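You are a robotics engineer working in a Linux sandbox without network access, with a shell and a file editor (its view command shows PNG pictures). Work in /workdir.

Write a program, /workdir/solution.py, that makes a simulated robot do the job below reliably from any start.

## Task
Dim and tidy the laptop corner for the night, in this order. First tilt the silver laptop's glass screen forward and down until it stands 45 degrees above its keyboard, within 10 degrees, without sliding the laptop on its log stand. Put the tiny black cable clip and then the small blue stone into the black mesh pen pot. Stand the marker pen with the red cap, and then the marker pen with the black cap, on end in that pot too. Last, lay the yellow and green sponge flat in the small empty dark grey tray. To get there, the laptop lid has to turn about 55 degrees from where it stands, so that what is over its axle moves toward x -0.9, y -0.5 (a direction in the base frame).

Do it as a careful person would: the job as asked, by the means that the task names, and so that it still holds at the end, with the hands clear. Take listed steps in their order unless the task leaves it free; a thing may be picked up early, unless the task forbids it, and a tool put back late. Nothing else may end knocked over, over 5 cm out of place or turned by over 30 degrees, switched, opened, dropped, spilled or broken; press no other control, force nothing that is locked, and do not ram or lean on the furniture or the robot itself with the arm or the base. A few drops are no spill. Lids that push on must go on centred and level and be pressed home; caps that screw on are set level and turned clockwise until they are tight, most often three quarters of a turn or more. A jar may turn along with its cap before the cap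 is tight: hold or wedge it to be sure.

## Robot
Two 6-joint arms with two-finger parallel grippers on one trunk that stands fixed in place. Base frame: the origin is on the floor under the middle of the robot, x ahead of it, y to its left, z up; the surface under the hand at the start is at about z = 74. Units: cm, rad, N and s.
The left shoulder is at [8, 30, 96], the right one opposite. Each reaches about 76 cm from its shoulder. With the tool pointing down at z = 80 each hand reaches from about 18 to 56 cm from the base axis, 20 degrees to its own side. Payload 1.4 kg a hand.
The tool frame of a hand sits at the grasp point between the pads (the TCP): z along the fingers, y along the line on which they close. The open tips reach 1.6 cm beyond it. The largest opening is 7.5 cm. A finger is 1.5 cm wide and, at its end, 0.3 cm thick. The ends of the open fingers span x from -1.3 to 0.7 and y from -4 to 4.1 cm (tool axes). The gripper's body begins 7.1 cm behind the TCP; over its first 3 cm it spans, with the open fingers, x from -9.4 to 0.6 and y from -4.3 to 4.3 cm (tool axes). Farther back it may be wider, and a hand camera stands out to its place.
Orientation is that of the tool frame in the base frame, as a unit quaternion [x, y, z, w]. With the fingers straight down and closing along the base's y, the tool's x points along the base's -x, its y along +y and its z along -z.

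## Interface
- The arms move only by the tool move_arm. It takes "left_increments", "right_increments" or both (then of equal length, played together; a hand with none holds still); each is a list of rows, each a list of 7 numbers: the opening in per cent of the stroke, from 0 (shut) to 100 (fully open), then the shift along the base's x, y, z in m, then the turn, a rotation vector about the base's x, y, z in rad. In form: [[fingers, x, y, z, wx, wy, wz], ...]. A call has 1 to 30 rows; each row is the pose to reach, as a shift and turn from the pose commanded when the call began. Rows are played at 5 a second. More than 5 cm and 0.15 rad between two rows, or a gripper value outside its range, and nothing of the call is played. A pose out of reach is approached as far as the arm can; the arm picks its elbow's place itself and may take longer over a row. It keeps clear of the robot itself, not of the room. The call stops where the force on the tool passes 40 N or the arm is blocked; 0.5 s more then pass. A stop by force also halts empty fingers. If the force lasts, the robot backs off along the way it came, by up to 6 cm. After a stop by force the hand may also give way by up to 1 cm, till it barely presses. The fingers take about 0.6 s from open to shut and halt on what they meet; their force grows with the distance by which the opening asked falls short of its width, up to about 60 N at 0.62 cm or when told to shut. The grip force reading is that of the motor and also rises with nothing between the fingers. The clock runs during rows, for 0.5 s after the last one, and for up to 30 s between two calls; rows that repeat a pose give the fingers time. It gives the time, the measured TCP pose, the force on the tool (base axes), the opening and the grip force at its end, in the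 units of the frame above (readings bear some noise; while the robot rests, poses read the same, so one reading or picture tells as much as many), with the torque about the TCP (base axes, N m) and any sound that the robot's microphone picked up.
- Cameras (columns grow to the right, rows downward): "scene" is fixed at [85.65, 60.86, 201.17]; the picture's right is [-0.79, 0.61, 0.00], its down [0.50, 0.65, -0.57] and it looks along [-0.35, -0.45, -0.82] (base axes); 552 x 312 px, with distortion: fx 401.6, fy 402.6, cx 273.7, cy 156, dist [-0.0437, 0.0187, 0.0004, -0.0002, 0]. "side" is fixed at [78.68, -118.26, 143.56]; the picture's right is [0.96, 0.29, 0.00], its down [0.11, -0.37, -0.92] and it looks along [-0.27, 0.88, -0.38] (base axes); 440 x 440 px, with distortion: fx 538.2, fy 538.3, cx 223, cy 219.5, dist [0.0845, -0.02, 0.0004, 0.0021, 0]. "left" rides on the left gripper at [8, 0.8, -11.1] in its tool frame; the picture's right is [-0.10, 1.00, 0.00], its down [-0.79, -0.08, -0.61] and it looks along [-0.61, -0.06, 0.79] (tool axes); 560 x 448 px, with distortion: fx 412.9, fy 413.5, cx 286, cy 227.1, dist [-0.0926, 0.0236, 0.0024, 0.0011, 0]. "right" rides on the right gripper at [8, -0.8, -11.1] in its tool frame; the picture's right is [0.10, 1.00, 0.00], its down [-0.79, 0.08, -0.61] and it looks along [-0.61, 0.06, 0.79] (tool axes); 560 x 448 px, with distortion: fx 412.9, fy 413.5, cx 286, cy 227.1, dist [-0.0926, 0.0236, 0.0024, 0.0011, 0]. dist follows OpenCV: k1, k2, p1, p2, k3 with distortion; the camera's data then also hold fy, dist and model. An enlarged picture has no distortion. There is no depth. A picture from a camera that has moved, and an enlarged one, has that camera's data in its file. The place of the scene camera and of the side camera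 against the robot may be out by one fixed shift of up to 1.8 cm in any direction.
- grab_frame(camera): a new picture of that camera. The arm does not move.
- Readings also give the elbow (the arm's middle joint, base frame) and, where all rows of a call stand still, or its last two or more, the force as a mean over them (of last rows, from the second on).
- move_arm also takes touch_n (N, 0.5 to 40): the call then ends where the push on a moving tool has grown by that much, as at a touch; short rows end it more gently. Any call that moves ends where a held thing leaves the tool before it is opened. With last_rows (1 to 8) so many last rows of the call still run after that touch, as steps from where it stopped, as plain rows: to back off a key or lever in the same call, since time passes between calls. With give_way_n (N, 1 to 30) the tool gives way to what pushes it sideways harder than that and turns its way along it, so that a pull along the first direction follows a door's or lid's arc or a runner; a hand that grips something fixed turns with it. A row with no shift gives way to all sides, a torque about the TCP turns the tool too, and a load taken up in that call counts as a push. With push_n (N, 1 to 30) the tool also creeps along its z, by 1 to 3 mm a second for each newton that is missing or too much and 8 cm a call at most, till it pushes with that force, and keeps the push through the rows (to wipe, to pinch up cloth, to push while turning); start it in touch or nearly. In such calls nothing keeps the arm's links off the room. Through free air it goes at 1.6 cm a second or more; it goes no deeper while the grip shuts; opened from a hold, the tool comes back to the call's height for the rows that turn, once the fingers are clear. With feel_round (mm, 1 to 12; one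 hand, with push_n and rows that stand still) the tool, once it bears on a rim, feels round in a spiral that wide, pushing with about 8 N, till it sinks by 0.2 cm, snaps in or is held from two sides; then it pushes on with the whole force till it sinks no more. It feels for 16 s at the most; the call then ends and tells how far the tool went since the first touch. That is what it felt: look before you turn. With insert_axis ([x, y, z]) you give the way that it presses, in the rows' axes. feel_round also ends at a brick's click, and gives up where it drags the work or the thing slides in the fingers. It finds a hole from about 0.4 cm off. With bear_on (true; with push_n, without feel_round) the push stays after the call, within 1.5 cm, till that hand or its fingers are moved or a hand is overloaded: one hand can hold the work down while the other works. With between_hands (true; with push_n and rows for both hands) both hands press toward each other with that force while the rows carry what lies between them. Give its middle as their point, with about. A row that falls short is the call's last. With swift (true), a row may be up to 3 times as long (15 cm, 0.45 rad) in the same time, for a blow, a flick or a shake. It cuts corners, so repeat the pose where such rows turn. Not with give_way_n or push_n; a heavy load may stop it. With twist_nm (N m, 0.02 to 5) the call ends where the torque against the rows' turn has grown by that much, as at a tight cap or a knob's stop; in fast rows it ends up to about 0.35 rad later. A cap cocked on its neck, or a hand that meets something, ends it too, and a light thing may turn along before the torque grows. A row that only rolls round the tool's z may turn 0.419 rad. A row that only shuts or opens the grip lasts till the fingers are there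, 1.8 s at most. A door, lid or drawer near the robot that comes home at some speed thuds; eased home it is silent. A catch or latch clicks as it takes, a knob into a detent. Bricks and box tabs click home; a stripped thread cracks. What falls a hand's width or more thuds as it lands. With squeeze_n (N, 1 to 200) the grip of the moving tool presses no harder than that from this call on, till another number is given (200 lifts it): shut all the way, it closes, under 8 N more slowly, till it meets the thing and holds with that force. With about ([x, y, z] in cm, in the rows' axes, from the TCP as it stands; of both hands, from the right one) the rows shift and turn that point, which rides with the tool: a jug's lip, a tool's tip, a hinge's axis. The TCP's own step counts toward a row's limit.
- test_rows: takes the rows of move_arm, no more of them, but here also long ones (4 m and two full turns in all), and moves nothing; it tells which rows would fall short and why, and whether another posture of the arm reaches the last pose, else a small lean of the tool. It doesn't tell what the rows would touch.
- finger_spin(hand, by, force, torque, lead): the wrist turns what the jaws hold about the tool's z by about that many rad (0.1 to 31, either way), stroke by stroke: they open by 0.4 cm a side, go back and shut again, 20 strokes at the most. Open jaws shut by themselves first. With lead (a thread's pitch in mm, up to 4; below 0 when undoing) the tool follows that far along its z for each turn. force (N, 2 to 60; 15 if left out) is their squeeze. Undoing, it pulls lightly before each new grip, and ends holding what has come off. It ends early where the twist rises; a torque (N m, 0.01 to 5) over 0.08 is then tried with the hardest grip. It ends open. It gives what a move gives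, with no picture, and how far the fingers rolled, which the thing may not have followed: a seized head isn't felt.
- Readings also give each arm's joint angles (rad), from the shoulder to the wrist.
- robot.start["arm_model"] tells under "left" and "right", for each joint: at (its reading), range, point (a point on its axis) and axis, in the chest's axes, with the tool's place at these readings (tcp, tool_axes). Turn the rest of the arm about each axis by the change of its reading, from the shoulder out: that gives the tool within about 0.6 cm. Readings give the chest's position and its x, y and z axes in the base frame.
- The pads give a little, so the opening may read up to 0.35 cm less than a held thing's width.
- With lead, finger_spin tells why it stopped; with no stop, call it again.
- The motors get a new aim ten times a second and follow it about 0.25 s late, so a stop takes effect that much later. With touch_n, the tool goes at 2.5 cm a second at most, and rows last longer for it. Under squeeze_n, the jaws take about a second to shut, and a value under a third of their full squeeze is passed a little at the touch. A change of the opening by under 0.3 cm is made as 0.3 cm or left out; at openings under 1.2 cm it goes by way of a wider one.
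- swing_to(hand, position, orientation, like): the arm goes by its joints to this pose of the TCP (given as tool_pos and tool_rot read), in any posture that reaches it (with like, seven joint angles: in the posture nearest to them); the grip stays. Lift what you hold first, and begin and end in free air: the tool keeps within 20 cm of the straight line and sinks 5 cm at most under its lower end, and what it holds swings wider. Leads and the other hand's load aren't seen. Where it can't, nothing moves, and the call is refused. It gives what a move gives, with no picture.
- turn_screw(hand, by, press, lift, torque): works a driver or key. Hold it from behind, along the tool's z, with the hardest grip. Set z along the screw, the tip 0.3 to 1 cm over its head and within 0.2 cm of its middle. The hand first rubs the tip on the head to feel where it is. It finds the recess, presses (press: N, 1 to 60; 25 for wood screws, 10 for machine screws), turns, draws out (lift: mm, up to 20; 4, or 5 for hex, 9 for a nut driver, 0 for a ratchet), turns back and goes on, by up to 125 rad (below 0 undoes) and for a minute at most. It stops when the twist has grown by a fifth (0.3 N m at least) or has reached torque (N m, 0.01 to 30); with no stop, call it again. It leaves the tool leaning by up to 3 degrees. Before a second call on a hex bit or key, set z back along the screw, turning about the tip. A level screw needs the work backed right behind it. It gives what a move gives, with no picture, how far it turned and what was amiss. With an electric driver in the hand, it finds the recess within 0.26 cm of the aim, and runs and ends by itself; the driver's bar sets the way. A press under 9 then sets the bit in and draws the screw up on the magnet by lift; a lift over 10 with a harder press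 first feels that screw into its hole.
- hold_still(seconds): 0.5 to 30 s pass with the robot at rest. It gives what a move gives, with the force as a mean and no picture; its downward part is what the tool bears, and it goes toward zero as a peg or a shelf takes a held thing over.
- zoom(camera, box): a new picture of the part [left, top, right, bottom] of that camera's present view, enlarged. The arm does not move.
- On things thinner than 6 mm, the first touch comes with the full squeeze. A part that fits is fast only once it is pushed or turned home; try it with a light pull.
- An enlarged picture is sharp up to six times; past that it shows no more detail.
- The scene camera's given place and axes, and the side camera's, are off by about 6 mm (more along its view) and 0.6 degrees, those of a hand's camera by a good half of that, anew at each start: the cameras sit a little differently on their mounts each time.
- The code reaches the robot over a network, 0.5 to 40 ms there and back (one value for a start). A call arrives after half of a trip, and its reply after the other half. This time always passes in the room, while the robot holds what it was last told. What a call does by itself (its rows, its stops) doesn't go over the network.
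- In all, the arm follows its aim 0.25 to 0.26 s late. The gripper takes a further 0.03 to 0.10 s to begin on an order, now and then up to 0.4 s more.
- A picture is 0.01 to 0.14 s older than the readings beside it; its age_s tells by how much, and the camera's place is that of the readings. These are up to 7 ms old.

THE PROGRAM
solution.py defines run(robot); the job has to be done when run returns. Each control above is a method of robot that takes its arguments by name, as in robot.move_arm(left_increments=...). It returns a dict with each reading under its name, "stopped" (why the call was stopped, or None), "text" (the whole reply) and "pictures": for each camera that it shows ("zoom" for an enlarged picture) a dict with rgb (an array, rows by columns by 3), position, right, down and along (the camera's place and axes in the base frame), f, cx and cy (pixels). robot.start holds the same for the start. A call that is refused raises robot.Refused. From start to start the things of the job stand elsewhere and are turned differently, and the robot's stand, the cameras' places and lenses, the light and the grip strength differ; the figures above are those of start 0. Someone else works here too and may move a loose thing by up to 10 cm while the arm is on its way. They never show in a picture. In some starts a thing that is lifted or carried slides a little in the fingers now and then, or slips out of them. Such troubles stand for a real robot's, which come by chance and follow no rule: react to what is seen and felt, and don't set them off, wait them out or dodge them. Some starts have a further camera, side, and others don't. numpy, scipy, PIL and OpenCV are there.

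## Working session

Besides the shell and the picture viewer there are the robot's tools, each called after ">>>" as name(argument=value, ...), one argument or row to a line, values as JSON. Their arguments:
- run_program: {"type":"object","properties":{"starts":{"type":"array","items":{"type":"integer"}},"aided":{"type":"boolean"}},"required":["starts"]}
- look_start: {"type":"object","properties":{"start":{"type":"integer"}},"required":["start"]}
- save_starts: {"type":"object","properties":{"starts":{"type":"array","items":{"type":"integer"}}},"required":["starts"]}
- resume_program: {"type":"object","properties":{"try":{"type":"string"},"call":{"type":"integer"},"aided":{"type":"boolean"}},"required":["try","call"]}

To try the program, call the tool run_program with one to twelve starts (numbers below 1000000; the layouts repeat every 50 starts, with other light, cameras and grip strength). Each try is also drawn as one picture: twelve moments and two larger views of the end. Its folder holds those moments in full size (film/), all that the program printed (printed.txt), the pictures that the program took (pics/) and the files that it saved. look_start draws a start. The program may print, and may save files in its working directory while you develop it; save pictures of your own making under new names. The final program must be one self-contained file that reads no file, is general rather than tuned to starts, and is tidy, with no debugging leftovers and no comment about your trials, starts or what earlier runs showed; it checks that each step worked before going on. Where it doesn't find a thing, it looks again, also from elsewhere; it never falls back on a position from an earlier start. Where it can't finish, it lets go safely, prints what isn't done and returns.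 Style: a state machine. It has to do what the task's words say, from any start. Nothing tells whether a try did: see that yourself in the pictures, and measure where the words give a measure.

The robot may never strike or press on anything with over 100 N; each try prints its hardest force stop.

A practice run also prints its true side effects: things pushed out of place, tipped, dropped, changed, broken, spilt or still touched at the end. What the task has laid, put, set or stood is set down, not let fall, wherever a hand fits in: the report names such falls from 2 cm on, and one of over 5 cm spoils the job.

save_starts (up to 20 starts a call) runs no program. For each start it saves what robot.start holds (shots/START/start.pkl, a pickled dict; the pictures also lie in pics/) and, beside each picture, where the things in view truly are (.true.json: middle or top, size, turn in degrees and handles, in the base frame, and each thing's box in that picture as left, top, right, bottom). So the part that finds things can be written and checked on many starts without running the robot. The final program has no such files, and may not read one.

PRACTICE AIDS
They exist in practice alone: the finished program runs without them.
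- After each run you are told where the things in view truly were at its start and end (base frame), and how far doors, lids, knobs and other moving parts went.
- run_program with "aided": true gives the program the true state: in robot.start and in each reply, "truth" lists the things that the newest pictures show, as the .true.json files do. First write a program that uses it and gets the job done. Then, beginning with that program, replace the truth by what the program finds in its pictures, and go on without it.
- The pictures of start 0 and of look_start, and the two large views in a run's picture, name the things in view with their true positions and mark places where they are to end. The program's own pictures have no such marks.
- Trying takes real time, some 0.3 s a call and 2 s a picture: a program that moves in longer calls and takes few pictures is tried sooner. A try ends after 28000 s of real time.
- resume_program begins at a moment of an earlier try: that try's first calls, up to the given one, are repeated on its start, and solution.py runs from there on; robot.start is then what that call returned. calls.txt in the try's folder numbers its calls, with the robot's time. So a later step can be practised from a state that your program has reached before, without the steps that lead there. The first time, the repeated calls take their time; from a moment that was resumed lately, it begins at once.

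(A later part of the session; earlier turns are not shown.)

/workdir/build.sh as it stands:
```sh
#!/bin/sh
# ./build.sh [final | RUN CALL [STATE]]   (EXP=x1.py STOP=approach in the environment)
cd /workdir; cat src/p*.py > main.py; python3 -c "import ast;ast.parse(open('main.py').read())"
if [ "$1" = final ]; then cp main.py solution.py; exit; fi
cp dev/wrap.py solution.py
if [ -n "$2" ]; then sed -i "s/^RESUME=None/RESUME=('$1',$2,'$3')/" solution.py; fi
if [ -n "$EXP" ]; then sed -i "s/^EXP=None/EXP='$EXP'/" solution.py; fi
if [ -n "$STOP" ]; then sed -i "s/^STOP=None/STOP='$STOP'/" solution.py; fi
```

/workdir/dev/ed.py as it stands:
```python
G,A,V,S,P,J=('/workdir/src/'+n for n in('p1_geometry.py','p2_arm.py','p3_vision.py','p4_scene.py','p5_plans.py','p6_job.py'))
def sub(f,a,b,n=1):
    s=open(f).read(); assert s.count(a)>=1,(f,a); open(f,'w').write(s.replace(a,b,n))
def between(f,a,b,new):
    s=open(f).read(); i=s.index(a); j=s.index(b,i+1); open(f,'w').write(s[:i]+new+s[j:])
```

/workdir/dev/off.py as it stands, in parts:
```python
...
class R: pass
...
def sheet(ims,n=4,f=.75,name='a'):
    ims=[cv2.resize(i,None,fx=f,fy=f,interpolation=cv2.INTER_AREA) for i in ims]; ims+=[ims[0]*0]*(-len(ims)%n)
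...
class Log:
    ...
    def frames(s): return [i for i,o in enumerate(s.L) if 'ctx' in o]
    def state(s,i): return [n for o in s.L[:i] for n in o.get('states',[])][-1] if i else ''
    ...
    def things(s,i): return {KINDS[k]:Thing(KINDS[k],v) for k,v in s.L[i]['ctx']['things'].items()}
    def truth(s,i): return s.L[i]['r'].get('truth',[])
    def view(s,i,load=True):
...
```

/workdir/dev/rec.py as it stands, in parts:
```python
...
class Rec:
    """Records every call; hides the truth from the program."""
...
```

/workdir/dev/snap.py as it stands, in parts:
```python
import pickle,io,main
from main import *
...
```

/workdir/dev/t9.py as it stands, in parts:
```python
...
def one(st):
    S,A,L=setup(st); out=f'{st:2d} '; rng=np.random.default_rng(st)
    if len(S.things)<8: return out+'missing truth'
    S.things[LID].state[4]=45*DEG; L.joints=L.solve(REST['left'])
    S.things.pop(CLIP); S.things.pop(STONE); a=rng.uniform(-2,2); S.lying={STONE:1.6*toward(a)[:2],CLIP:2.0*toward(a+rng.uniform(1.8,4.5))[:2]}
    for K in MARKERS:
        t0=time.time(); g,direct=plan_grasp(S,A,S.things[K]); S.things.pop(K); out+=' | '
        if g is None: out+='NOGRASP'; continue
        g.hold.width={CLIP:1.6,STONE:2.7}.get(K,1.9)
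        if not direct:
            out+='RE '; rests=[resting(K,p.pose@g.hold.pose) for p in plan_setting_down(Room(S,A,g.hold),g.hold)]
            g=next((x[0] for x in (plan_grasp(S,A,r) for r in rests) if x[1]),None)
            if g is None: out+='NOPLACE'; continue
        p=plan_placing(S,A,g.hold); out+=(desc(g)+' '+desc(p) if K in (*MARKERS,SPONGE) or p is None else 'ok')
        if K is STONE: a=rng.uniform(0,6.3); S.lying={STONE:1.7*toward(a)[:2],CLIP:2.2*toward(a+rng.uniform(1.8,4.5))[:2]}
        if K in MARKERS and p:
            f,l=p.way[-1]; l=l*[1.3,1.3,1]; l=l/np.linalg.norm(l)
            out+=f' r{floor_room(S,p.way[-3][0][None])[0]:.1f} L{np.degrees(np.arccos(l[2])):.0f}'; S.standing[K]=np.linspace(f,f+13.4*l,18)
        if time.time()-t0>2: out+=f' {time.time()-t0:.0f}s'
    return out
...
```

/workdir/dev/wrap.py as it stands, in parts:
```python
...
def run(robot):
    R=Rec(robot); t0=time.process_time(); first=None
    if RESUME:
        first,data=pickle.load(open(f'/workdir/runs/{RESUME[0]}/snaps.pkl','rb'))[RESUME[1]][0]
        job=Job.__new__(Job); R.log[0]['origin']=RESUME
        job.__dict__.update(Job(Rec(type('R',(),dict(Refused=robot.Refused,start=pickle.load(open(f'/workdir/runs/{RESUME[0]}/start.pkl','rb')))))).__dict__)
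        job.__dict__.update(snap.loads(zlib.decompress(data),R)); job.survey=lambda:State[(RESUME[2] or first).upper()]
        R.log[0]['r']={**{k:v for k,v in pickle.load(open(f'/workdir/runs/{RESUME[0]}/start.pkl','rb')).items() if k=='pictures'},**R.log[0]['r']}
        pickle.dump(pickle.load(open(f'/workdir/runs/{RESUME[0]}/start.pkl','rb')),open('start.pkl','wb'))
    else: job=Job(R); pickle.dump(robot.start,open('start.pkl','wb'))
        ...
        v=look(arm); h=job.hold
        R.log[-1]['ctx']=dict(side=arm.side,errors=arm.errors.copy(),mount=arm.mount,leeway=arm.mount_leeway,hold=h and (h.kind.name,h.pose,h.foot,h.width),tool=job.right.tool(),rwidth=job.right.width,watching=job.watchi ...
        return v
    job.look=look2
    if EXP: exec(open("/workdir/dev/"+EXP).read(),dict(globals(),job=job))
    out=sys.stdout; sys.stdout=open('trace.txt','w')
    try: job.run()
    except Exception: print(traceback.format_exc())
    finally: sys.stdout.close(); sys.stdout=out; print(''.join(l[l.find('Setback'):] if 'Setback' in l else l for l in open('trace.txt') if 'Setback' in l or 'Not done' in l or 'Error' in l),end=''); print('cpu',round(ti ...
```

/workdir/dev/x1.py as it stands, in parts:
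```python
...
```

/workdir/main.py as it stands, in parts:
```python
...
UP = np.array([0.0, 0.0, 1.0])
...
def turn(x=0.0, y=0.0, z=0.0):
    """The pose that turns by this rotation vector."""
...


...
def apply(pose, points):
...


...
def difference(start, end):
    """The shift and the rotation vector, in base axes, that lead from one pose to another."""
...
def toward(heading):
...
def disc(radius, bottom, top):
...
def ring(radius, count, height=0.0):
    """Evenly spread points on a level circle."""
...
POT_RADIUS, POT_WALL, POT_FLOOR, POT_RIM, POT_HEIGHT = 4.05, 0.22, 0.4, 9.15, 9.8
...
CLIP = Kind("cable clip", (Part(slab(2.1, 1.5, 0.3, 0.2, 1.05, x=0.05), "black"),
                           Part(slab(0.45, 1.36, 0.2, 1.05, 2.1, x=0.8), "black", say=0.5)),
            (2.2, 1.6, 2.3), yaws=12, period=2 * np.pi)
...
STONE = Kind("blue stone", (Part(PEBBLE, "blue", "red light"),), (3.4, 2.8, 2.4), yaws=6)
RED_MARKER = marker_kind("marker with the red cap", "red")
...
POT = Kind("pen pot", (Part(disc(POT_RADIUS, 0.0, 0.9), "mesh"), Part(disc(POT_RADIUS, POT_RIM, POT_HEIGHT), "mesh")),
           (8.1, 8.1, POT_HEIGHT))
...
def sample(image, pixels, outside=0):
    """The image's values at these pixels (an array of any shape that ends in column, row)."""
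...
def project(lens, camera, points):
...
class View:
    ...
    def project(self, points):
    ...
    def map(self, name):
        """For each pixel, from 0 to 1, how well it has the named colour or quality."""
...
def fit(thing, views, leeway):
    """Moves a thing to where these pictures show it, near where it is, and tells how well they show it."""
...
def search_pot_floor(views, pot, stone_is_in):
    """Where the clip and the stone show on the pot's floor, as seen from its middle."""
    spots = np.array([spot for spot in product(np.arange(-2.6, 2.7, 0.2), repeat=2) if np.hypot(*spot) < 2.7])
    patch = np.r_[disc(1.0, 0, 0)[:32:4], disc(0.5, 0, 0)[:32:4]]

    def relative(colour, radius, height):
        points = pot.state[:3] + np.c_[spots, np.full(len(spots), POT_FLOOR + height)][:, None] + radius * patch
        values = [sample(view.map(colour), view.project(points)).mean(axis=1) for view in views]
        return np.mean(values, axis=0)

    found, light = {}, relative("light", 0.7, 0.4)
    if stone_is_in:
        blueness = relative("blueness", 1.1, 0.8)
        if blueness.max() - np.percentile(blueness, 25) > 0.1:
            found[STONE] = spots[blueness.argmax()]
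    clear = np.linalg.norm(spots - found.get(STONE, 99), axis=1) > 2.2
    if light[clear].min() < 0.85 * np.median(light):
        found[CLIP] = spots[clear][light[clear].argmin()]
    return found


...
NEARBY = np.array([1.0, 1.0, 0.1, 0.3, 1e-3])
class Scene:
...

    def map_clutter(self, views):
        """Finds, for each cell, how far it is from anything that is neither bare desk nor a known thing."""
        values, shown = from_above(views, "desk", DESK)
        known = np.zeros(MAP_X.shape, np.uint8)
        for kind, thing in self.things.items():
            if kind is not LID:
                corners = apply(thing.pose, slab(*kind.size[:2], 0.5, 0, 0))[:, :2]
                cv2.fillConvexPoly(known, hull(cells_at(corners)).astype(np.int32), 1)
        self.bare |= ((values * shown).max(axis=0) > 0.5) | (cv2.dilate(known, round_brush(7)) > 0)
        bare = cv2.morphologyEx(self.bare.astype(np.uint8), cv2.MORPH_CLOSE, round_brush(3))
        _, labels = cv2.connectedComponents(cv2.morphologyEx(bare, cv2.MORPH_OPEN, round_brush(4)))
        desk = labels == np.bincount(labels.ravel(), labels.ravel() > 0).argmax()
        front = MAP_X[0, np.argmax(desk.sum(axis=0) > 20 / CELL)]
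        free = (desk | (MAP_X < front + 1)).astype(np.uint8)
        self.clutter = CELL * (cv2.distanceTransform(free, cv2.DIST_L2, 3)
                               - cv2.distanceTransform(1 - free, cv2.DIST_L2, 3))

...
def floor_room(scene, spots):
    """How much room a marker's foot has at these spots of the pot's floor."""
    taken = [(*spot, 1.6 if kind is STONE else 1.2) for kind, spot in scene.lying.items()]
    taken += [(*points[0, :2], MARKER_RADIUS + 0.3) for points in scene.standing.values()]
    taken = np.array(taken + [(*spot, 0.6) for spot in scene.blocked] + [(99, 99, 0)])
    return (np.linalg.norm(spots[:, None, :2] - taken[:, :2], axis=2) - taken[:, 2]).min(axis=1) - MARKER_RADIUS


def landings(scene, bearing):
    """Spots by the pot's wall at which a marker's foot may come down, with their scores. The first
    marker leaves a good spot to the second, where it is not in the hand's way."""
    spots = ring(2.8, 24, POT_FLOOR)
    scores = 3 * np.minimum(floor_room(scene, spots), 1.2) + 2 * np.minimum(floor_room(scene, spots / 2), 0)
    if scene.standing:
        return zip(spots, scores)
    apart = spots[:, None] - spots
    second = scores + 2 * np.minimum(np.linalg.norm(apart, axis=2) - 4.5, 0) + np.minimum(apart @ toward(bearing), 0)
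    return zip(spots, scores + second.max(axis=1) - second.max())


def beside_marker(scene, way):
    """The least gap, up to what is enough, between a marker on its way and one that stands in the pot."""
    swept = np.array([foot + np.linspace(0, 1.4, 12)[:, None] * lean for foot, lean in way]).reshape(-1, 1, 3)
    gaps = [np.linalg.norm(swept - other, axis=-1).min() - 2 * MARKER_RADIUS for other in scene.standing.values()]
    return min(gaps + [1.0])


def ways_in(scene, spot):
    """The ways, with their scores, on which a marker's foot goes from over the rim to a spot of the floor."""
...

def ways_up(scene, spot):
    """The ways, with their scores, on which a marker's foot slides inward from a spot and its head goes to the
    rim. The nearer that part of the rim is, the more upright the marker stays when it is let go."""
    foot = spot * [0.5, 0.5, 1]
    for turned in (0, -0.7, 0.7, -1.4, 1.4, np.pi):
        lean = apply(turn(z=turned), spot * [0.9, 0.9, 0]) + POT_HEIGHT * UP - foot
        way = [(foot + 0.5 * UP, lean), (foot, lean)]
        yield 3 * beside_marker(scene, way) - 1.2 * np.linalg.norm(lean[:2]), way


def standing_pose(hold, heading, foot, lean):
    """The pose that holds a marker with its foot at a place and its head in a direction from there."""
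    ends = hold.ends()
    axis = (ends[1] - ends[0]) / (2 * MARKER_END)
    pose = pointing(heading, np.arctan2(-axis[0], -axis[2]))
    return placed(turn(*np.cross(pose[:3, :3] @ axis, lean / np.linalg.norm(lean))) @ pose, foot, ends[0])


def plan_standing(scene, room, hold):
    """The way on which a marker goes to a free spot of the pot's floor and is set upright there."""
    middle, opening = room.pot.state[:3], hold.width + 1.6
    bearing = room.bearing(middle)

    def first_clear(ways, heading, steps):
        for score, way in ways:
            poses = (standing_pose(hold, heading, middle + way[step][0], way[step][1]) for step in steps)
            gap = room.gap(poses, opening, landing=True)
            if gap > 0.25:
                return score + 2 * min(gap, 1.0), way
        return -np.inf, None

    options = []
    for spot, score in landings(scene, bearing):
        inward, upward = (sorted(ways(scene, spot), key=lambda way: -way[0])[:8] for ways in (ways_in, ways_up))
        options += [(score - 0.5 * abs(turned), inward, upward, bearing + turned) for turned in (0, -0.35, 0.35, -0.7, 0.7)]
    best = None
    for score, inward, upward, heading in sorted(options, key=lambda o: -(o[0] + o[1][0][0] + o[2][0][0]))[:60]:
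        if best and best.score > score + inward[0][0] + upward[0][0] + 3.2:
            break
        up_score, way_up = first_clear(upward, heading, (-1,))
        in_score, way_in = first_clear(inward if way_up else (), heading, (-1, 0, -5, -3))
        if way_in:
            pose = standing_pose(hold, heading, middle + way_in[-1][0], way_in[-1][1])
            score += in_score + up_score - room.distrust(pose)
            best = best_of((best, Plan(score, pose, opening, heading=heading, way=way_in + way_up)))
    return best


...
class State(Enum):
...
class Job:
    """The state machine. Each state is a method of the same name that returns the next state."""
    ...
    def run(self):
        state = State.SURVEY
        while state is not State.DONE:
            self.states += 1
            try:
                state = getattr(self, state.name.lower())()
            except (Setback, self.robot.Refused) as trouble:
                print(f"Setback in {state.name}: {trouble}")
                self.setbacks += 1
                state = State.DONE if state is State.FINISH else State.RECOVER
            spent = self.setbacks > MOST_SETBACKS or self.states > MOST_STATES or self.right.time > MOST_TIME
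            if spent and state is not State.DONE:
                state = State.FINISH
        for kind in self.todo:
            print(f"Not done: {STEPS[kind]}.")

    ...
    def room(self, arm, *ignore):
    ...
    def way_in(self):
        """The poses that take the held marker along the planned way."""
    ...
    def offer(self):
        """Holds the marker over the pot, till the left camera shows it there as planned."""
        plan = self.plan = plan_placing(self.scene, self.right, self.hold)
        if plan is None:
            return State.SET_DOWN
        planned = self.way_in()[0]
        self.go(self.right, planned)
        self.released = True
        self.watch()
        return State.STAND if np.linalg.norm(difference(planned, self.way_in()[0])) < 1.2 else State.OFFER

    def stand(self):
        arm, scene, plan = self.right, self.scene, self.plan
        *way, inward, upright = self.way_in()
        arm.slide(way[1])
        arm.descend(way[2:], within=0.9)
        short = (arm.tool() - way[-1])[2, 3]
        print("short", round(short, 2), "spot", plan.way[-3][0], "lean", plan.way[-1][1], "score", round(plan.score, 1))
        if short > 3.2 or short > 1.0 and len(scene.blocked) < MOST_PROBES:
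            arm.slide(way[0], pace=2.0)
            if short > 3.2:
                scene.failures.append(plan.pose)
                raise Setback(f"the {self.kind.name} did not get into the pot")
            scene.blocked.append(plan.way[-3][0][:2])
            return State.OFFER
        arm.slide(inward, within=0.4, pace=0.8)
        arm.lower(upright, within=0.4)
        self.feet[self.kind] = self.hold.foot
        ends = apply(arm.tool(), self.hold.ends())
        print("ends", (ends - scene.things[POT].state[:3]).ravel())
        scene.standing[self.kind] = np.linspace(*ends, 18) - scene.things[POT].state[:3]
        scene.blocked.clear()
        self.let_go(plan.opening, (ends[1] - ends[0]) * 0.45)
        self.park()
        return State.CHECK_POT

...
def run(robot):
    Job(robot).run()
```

```bash
cd /workdir/dev; cat > t42.py <<'E'
# floor estimates after the stone vs truth, with crops
from off import *
import re
ims=[]
for d in sys.argv[1:]:
    G=Log(d); F=[i for i in G.frames() if G.state(i)=='check_pot' and 'blue stone' not in G.L[i]['ctx']['things'] and 'marker with the red cap' in G.L[i]['ctx']['things']][-2:]
    V=[G.view(i) for i in F]; pot=G.things(F[0])[POT]; fit(pot,V,NEARBY); est=search_pot_floor(V,pot,True)
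    T={}
    for i in F:
        for t in G.truth(i):
            if 'centre' in t: T[t['name']]=t
    if 'cable clip' not in T or 'blue stone' not in T: print(d,'no truth'); continue
    s=d
    for K in(STONE,CLIP):
        t=T[K.name]; tr=(np.array(t['centre'])-T['pen pot']['centre'])[:2]; s+=f" {K.name[-5:]} true {tr} t{t['tilt']} err {np.linalg.norm(est[K]-tr) if K in est else -1:.1f}"
    print(s)
    for v in V:
        g=np.dstack([*np.meshgrid(np.linspace(4.5,-4.5,180),np.linspace(4.5,-4.5,180))][::-1]+[np.full((180,180),1.2)])+pot.state[:3]
        im=np.clip(255*(sample(v.rgb,v.project(g))[:,:,::-1]/255)**.7*1.5,0,255).astype(np.uint8)
        for K in(STONE,CLIP):
            tr=(np.array(T[K.name]['centre'])-T['pen pot']['centre'])[:2]; cv2.circle(im,tuple((90-20*tr[::-1]).astype(int).tolist()),2,(0,255,0),-1)
            if K in est: cv2.circle(im,tuple((90-20*est[K][::-1]).astype(int).tolist()),2,(0,0,255),-1)
        ims.append(im)
sheet(ims,6,1)
E
python3 t42.py 024_start{15,16,18,19,20,23} 026_start{27,30,32,33,7,10}
```

```text
024_start15 stone true [1.2 0.8] t90 err 0.6  clip true [-1.9  0.6] t142 err 0.5
024_start16 stone true [-0.5  1.4] t90 err 0.7  clip true [ 0.5 -1.4] t0 err 0.5
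024_start18 stone true [0.8 0.7] t0 err 0.5  clip true [-0.2 -2.1] t0 err 0.8
024_start19 stone true [-0.3 -1.8] t0 err 0.9  clip true [1.7 0.9] t142 err 0.3
024_start20 stone true [-0.2  1.3] t0 err 0.6  clip true [-0.5 -1.6] t142 err 0.6
024_start23 stone true [-0.2  0.5] t36 err 1.4  clip true [-1.7 -1.1] t90 err 0.7
026_start27 stone true [0.9 1. ] t0 err 0.3  clip true [-2.5  0.1] t90 err 0.3
026_start30 stone true [-1.7  0.6] t90 err 0.3  clip true [ 0.3 -2.4] t90 err 1.1
026_start32 stone true [0.2 1.3] t90 err 1.0  clip true [-1.9 -0.9] t0 err 2.3
026_start33 stone true [-0.2 -0.7] t0 err 0.5  clip true [-1.3  2.1] t90 err 0.5
026_start7 stone true [1.6 0.5] t0 err 0.7  clip true [-2.1  0.1] t90 err 0.6
026_start10 stone true [ 1.  -1.1] t90 err 1.2  clip true [-1.4 -0.3] t90 err 0.1
```

View /workdir/view/a.png

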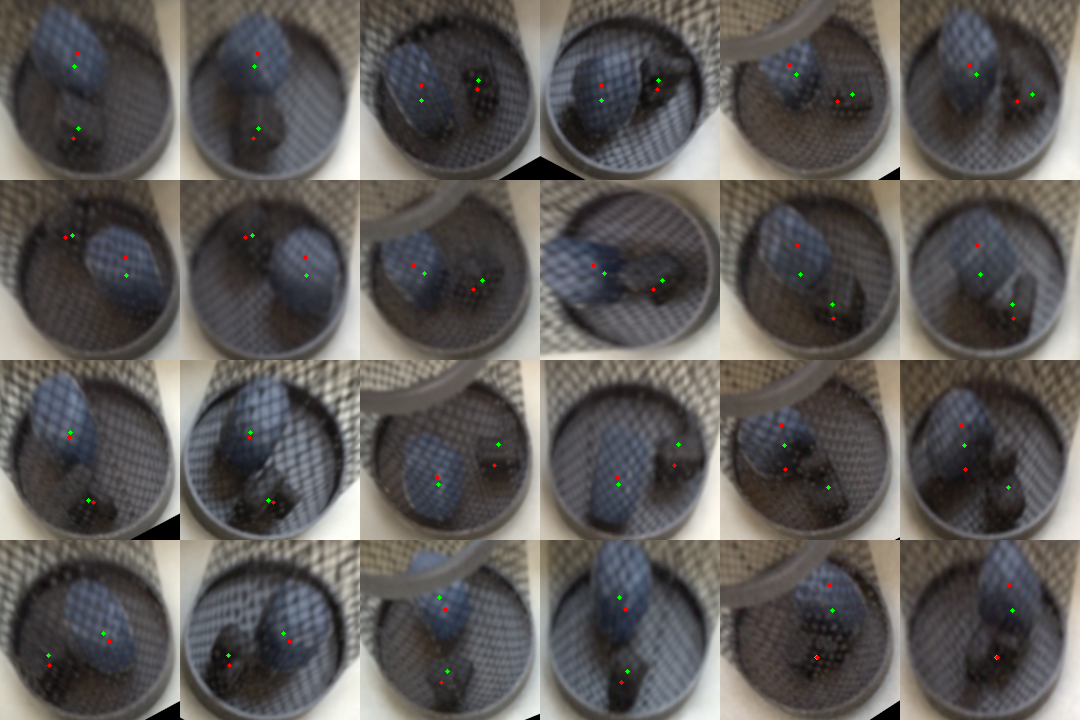

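```bash
cd /workdir/dev; cat > t43.py <<'E'
from off import *
import glob,os
D=[]
for d in sorted(glob.glob('../runs/02[346]_*')):
    d=os.path.basename(d)
    if not os.path.exists(f'../runs/{d}/log.pkl'): continue
    G=Log(d); F=[i for i in G.frames() if G.state(i)=='check_pot' and 'blue stone' not in G.L[i]['ctx']['things'] and 'marker with the red cap' in G.L[i]['ctx']['things']][-2:]
    V=[G.view(i) for i in F]; pot=G.things(F[0])[POT]; fit(pot,V,NEARBY); T={}
    for i in F:
        for t in G.truth(i):
            if 'centre' in t: T[t['name']]=t
    if 'cable clip' in T and 'blue stone' in T: D.append((V,pot,*[(np.array(T[K.name]['centre'])-T['pen pot']['centre'])[:2] for K in(STONE,CLIP)]))
spots=np.array([s for s in product(np.arange(-2.6,2.7,.2),repeat=2) if np.hypot(*s)<2.7]); patch=np.r_[disc(1.0,0,0)[:32:4],disc(.5,0,0)[:32:4]]
def rel(V,pot,c,r,h):
    p=pot.state[:3]+np.c_[spots,np.full(len(spots),POT_FLOOR+h)][:,None]+r*patch
    return np.mean([sample(v.map(c),v.project(p)).mean(axis=1) for v in V],axis=0)
print(len(D))
for r,h in product((1.1,1.4),(.8,1.2,1.5,1.8)):
    e=np.array([spots[rel(V,p,'blueness',r,h).argmax()]-s for V,p,s,c in D]); n=np.linalg.norm(e,axis=1); print('stone',r,h,e.mean(0),n.mean().round(2),n.max().round(2))
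for r,h,gap in product((.7,1.0,1.3),(0,.2,.4),(2.2,2.5)):
    e=[]
    for V,p,s,c in D:
        st=spots[rel(V,p,'blueness',1.1,1.4).argmax()]; l=rel(V,p,'light',r,h); cl=np.linalg.norm(spots-st,axis=1)>gap; e.append(spots[cl][l[cl].argmin()]-c)
    e=np.array(e); n=np.linalg.norm(e,axis=1); print('clip',r,h,gap,e.mean(0),n.mean().round(2),np.sort(n)[-2:].round(2))
E
python3 t43.py
```

```text
16
stone 1.1 0.8 [0.59 0.  ] 0.8 1.4
stone 1.1 1.2 [ 0.29 -0.06] 0.6 1.22
stone 1.1 1.5 [ 0.18 -0.09] 0.41 1.3
stone 1.1 1.8 [-0.05 -0.17] 0.39 1.49
stone 1.4 0.8 [0.51 0.05] 0.64 1.2
stone 1.4 1.2 [0.2  0.01] 0.37 0.81
stone 1.4 1.5 [ 0.01 -0.06] 0.36 1.04
stone 1.4 1.8 [-0.25 -0.15] 0.41 1.24
clip 0.7 0 2.2 [-0.33  0.24] 0.57 [0.76 0.76]
clip 0.7 0 2.5 [-0.37  0.25] 0.54 [0.76 0.76]
clip 0.7 0.2 2.2 [-0.41  0.21] 0.56 [0.76 1.12]
clip 0.7 0.2 2.5 [-0.41  0.21] 0.56 [0.76 1.12]
clip 0.7 0.4 2.2 [-0.43  0.3 ] 0.72 [1.12 2.92]
clip 0.7 0.4 2.5 [-0.49  0.14] 0.58 [0.82 1.12]
clip 1.0 0 2.2 [-0.11  0.41] 0.64 [0.95 3.14]
clip 1.0 0 2.5 [-0.17  0.24] 0.48 [0.81 0.95]
clip 1.0 0.2 2.2 [-0.27  0.34] 0.63 [0.9  2.92]
clip 1.0 0.2 2.5 [-0.33  0.18] 0.49 [0.86 0.9 ]
clip 1.0 0.4 2.2 [-0.26  0.56] 0.78 [2.52 2.86]
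clip 1.0 0.4 2.5 [-0.31  0.4 ] 0.64 [1.32 2.9 ]
clip 1.3 0 2.2 [0.11 0.4 ] 0.62 [0.95 1.03]
clip 1.3 0 2.5 [0.04 0.38] 0.54 [0.95 0.95]
clip 1.3 0.2 2.2 [0.09 0.61] 0.84 [1.03 3.49]
clip 1.3 0.2 2.5 [-0.01  0.43] 0.59 [0.95 0.95]
clip 1.3 0.4 2.2 [-0.03  0.6 ] 0.82 [1.03 3.06]
clip 1.3 0.4 2.5 [-0.18  0.36] 0.57 [0.95 1.03]
```

```bash
cd /workdir; cat > /tmp/e.py <<'E'
from ed import *
sub(V,'relative("light", 0.7, 0.4)','relative("light", 0.85, 0.0)')
sub(V,'relative("blueness", 1.1, 0.8)','relative("blueness", 1.4, 1.3)')
sub(V,'axis=1) > 2.2\n','axis=1) > 2.5\n')
between(P,"def ways_up(","def standing_pose(",'''def ways_up(scene, spot, bearing):
    """The ways, with their scores, on which a marker's foot slides inward from a spot and its head goes toward
    the rim. It leans a little, so that it comes to rest on the rim; the first leans away from the robot."""
    for inward, turned in product((0.42, 0.65), (1.0, -1.0, 1.5, -1.5, 2.1, -2.1, np.pi)):
        foot, rest = spot * [inward, inward, 1], apply(turn(z=turned), spot * [0.85, 0.85, 0])
        lean = rest + POT_HEIGHT * UP - foot
        way = [(foot + 0.4 * UP, lean), (foot, lean)]
        cost = 1.2 * np.linalg.norm(lean[:2]) + 3 * inward - min(floor_room(scene, foot[None])[0] + 0.3, 0)
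        yield 3 * beside_marker(scene, way) - cost + (0 if scene.standing else 0.3 * rest @ toward(bearing)), way


''')
sub(P,"""        inward, upward = (sorted(ways(scene, spot), key=lambda way: -way[0])[:8] for ways in (ways_in, ways_up))
""","""        inward, upward = (sorted(ways, key=lambda way: -way[0])[:10]
                          for ways in (ways_in(scene, spot), ways_up(scene, spot, bearing)))
""")
sub(P,"1.6 if kind is STONE else 1.2","1.75 if kind is STONE else 1.3")
between(P,"    scores = 3 * np.minimum(floor_room","def beside_marker(",'''    scores = 3 * np.minimum(floor_room(scene, spots), 1.0)
    if scene.standing:
        return zip(spots, scores)
    second = scores + 2 * np.minimum(np.linalg.norm(spots[:, None] - spots, axis=2) - 3.0, 0)
    return zip(spots, scores + second.max(axis=1) - second.max() + 0.2 * spots @ toward(bearing))


''')
sub(P,"""The first
    marker leaves a good spot to the second, where it is not in the hand's way.""","""The first
    marker leaves a good spot to the second, if it can a nearer one.""")
sub(J,"""        return State.STAND if np.linalg.norm(difference(planned, self.way_in()[0])) < 1.2 else State.OFFER
""","""        way = self.way_in()
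        clear = self.room(self.right).gap(way, plan.opening, landing=True) > 0
        return State.STAND if clear and np.linalg.norm(difference(planned, way[0])) < 1.2 else State.OFFER
""")
sub(J,"""        scene.blocked.clear()
""","""        scene.make_way(plan.way[-1][0][:2])
""")
sub(S,"    def map_clutter(",'''    def make_way(self, foot):
        """Takes note that a marker's foot has slid to this place in the pot and has pushed aside what lay there."""
        self.blocked.clear()
        for kind, spot in self.lying.items():
            self.lying[kind] = foot + (spot - foot) * max(1, (kind.size[1] / 2 + 1.1) / np.linalg.norm(spot - foot))

    def map_clutter(''')
sub(J,"""            spent = self.setbacks""","""            for view in self.scene.views:
                view.maps.clear()
            spent = self.setbacks""")
sub(J,"    Job(robot).run()","    cv2.setNumThreads(1)\n    Job(robot).run()")
sub('/workdir/dev/wrap.py',"    R=Rec(robot);","    import resource; print({k:v for k,v in os.environ.items() if 'THREAD' in k},cv2.getNumThreads()); cv2.setNumThreads(1); R=Rec(robot);")
sub('/workdir/dev/wrap.py',"'calls',len(R.log))","'calls',len(R.log),'MB',resource.getrusage(0).ru_maxrss>>10)")
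E
PYTHONPATH=dev python3 /tmp/e.py; ./build.sh; cd dev; python3 t42.py 024_start{15,16,18,19,20,23} 026_start{27,30,32,33,7,10} | awk '{printf "%s ", $0; print ""}' | grep -o "err [-0-9.]*" | tr '\n' ' '; python3 - <<'E'
from off import *
for d in [f'024_start{n}' for n in(15,16,18,19,20,23)]+[f'026_start{n}' for n in(27,30,32,33,7,10)]:
    G=Log(d); F=[i for i in G.frames() if G.state(i)=='check_pot'][:2]
    V=[G.view(i) for i in F]; pot=G.things(F[0])[POT]; fit(pot,V,NEARBY); print(CLIP in search_pot_floor(V,pot,False),end=' ')
E
time python3 t9.py 2>&1 | tail -45
```

```text
err 0.2 err 0.6 err 0.5 err 0.1 err 0.1 err 0.7 err 0.1 err 0.8 err 0.4 err 0.7 err 0.6 err 0.5 err 0.2 err 0.3 err 0.1 err 0.9 err 0.5 err 0.8 err 0.6 err 0.8 err 0.9 err 0.6 err 0.4 err 0.4 True True True True True True True True True True True True  0  | 8.5/t0.00 6.8/t1.46 r1.2 L16 6s | 7.2/t0.14 5.3/t1.39 r0.1 L16 2s
 1  | 10.5/t0.42 8.6/t1.19 r0.8 L16 4s | 5.4/t0.42 4.0/t1.17 r-0.2 L16 3s
 2  | 7.3/t0.14 6.3/t1.48 r1.1 L16 4s | -2.4/t0.28 -2.7/t1.54 r-0.5 L22 3s
 3  | 9.0/t0.14 6.7/t1.47 r0.2 L16 4s | 2.3/t0.28 2.4/t1.58 r0.8 L27 3s
 4  | 9.7/t0.46 9.3/t1.32 r0.8 L16 3s | 8.0/t0.00 7.0/t1.37 r0.7 L16 2s
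 5  | 7.1/t0.00 5.5/t1.62 r0.0 L16 6s | 7.9/t0.42 7.9/t0.95 r1.1 L16 4s
 6  | 8.9/t0.00 7.0/t1.49 r0.3 L16 4s | 10.2/t0.14 8.1/t1.31 r1.0 L16 3s
 7  | 9.8/t0.00 7.7/t1.46 r0.9 L16 3s | 2.9/t0.28 3.7/t1.41 r-0.3 L16 3s
 8  | 9.4/t0.28 9.3/t1.40 r1.1 L16 6s | 5.0/t0.28 2.9/t1.19 r-0.5 L16
 9  | 10.0/t0.28 7.7/t1.36 r1.1 L16 | RE 8.4/t0.14 5.9/t1.31 r0.3 L16 4s
10  | 8.7/t0.14 6.7/t1.55 r0.7 L16 4s | RE 6.5/t0.00 5.2/t1.41 r0.2 L16 7s
11  | 8.9/t0.00 7.3/t1.53 r0.8 L16 6s | 7.9/t0.00 6.4/t1.50 r0.6 L16 4s
12  | 10.0/t0.28 8.6/t1.47 r0.8 L16 3s | RE 5.8/t0.14 3.6/t1.37 r-0.2 L16 7s
13  | 9.5/t0.00 7.1/t1.43 r0.9 L16 3s | 4.4/t0.28 2.9/t1.41 r-0.0 L16 3s
14  | 10.8/t0.42 8.7/t1.27 r0.9 L16 3s | 7.0/t0.42 6.4/t1.02 r0.5 L16 3s
15  | 9.0/t0.00 6.7/t1.46 r0.5 L16 4s | 7.5/t0.28 5.4/t1.46 r0.1 L16 3s
16  | 10.3/t0.14 8.1/t1.49 r0.5 L16 3s | 7.3/t0.28 7.8/t1.34 r0.9 L16 4s
17  | 9.2/t0.00 6.9/t1.51 r0.8 L16 4s | 6.3/t0.00 4.5/t1.42 r0.0 L16 3s
18  | 10.4/t0.42 7.9/t1.19 r1.0 L16 | 5.7/t0.24 6.0/t1.57 r0.3 L16 3s
19  | 11.1/t0.28 8.8/t1.33 r0.9 L16 3s | 5.7/t0.42 3.6/t1.13 r-0.4 L16 3s
20  | 9.1/t0.00 7.6/t1.61 r0.4 L16 4s | RE 9.3/t0.00 7.2/t1.42 r0.7 L16 4s
21  | 10.4/t0.28 8.2/t1.45 r0.5 L16 2s | 8.4/t0.46 8.4/t0.99 r0.9 L16 2s
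22  | 8.7/t0.14 6.6/t1.58 r0.2 L16 2s | RE 9.7/t0.42 7.9/t0.97 r1.2 L16 5s
23  | 6.6/t0.00 7.1/t1.61 r0.5 L16 3s | 8.3/t0.14 7.9/t1.31 r1.0 L16
24  | 8.0/t0.00 7.5/t1.49 r0.5 L16 5s | 10.0/t0.14 7.9/t1.56 r1.0 L16 2s
25  | 11.6/t0.14 9.2/t1.50 r0.9 L16 3s | 5.9/t0.00 4.2/t1.39 r0.5 L16 3s
26  | 9.0/t0.14 7.0/t1.51 r0.2 L16 4s | 10.1/t0.14 8.4/t1.54 r1.1 L16 3s
27  | 9.1/t0.00 7.7/t1.52 r1.1 L16 3s | 0.7/t0.28 1.1/t1.61 r-0.2 L16 2s
28  | 8.5/t0.00 7.5/t1.44 r0.9 L16 4s | 2.4/t0.28 0.0/t1.60 r-0.0 L22 3s
29  | 10.8/t0.28 8.6/t1.46 r0.8 L16 3s | 8.4/t0.14 6.6/t1.30 r0.6 L16 2s
30  | 10.0/t0.14 7.5/t1.56 r0.5 L16 3s | 9.7/t0.00 7.5/t1.39 r0.9 L16 2s
31  | 11.0/t0.14 8.7/t1.54 r0.9 L16 3s | 5.1/t0.28 3.3/t1.18 r-0.4 L16 2s
32  | RE 9.8/t0.14 7.8/t1.50 r0.9 L16 4s | 6.4/t0.14 6.4/t1.54 r0.5 L16 3s
33  | 8.5/t0.14 8.5/t1.45 r0.8 L16 3s | RE 9.4/t0.14 6.9/t1.58 r0.6 L16 5s
34  | 10.3/t0.14 8.0/t1.49 r0.9 L16 4s | 6.5/t0.14 4.3/t1.55 r-0.1 L16 3s
35  | 10.3/t0.00 8.4/t1.52 r0.7 L16 4s | 7.0/t0.42 7.2/t0.98 r0.7 L16 2s
36  | 9.4/t0.14 7.5/t1.49 r0.5 L16 3s | 9.4/t0.14 7.3/t1.36 r0.9 L16 2s
37  | 9.9/t0.28 7.7/t1.38 r0.3 L16 3s | 9.3/t0.00 8.4/t1.46 r1.1 L16 4s
38  | 9.0/t0.00 6.6/t1.60 r0.2 L16 4s | 10.5/t0.14 8.6/t1.57 r1.1 L16 4s
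39  | 7.6/t0.14 7.4/t1.54 r0.5 L16 3s | 7.7/t0.20 7.7/t1.47 r0.9 L16 4s
real	2m16.682s
user	4m28.828s
sys	0m0.340s
```

```bash
cd /workdir; cat > /tmp/e.py <<'E'
from ed import *
between(P,"    scores = 3 * np.minimum(floor_room","def beside_marker(",'''    free = floor_room(scene, spots)
    scores = 4 * np.tanh(1.2 * free + 0.25)
    if not scene.standing:
        left = np.minimum(free, np.linalg.norm(0.42 * spots[:, None, :2] - spots[:, :2], axis=2) - 2.6)
        second = (4 * np.tanh(1.2 * left + 0.25) - 0.15 * spots @ toward(bearing)).max(axis=1)
        scores += second - second.max()
    return zip(spots, scores)


''')
sub('/workdir/dev/t9.py',"S.standing[K]=np.linspace(f,f+13.4*l,18)","S.standing[K]=np.linspace(f,f+13.4*l,18); out+=f' best{floor_room(S,ring(2.8,24)).max():.1f}'*(K is RED_MARKER); S.make_way(f[:2])")
E
PYTHONPATH=dev python3 /tmp/e.py; ./build.sh; cd dev; time python3 t9.py 1 2 3 7 8 12 13 17 19 27 28 31 34 0 2>&1 | tail -45
```

```text
 1  | 10.2/t0.42 8.4/t1.11 r1.1 L16 best0.2 4s | 6.1/t0.42 4.7/t1.20 r-0.2 L16 3s
 2  | 8.3/t0.14 7.3/t1.48 r1.1 L16 best0.4 3s | -2.3/t0.28 -2.5/t1.54 r-0.5 L22 4s
 3  | 9.7/t0.14 7.5/t1.47 r0.2 L16 best1.2 5s | 3.6/t0.28 3.7/t1.58 r0.8 L23 3s
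 7  | 9.8/t0.00 7.7/t1.46 r0.9 L16 best0.3 3s | 3.4/t0.28 4.1/t1.41 r-0.3 L16 4s
 8  | 8.9/t0.00 8.1/t1.49 r0.9 L16 best0.5 8s | 4.7/t0.00 2.6/t1.47 r-0.5 L16 3s
12  | 9.7/t0.14 8.3/t1.57 r1.1 L16 best0.2 5s | RE 6.5/t0.14 4.3/t1.29 r-0.2 L16 7s
13  | 9.9/t0.00 7.5/t1.43 r0.9 L16 best0.3 4s | 5.3/t0.28 3.9/t1.41 r-0.0 L16 3s
17  | 9.9/t0.00 7.6/t1.49 r1.3 L16 best0.2 4s | 7.5/t0.14 5.8/t1.38 r0.0 L16 4s
19  | 10.3/t0.28 8.0/t1.39 r0.6 L16 best0.5 4s | 7.6/t0.00 5.6/t1.46 r0.4 L16 3s
27  | 10.6/t0.00 9.1/t1.52 r1.1 L16 best0.3 3s | 1.3/t0.28 1.8/t1.61 r-0.2 L16 3s
28  | 8.5/t0.00 7.6/t1.44 r0.9 L16 best0.4 5s | 3.5/t0.28 1.1/t1.63 r0.4 L22 4s
31  | 10.1/t0.14 7.9/t1.54 r0.9 L16 best0.4 4s | 5.8/t0.28 3.9/t1.25 r0.4 L16 2s
34  | 9.7/t0.14 7.4/t1.49 r0.9 L16 best0.4 4s | 7.3/t0.14 5.1/t1.55 r-0.1 L16 3s
 0  | 9.7/t0.00 8.0/t1.46 r1.2 L16 best0.1 5s | 8.3/t0.14 6.4/t1.39 r0.1 L16 3s
real	0m56.988s
user	1m50.701s
sys	0m0.219s
```

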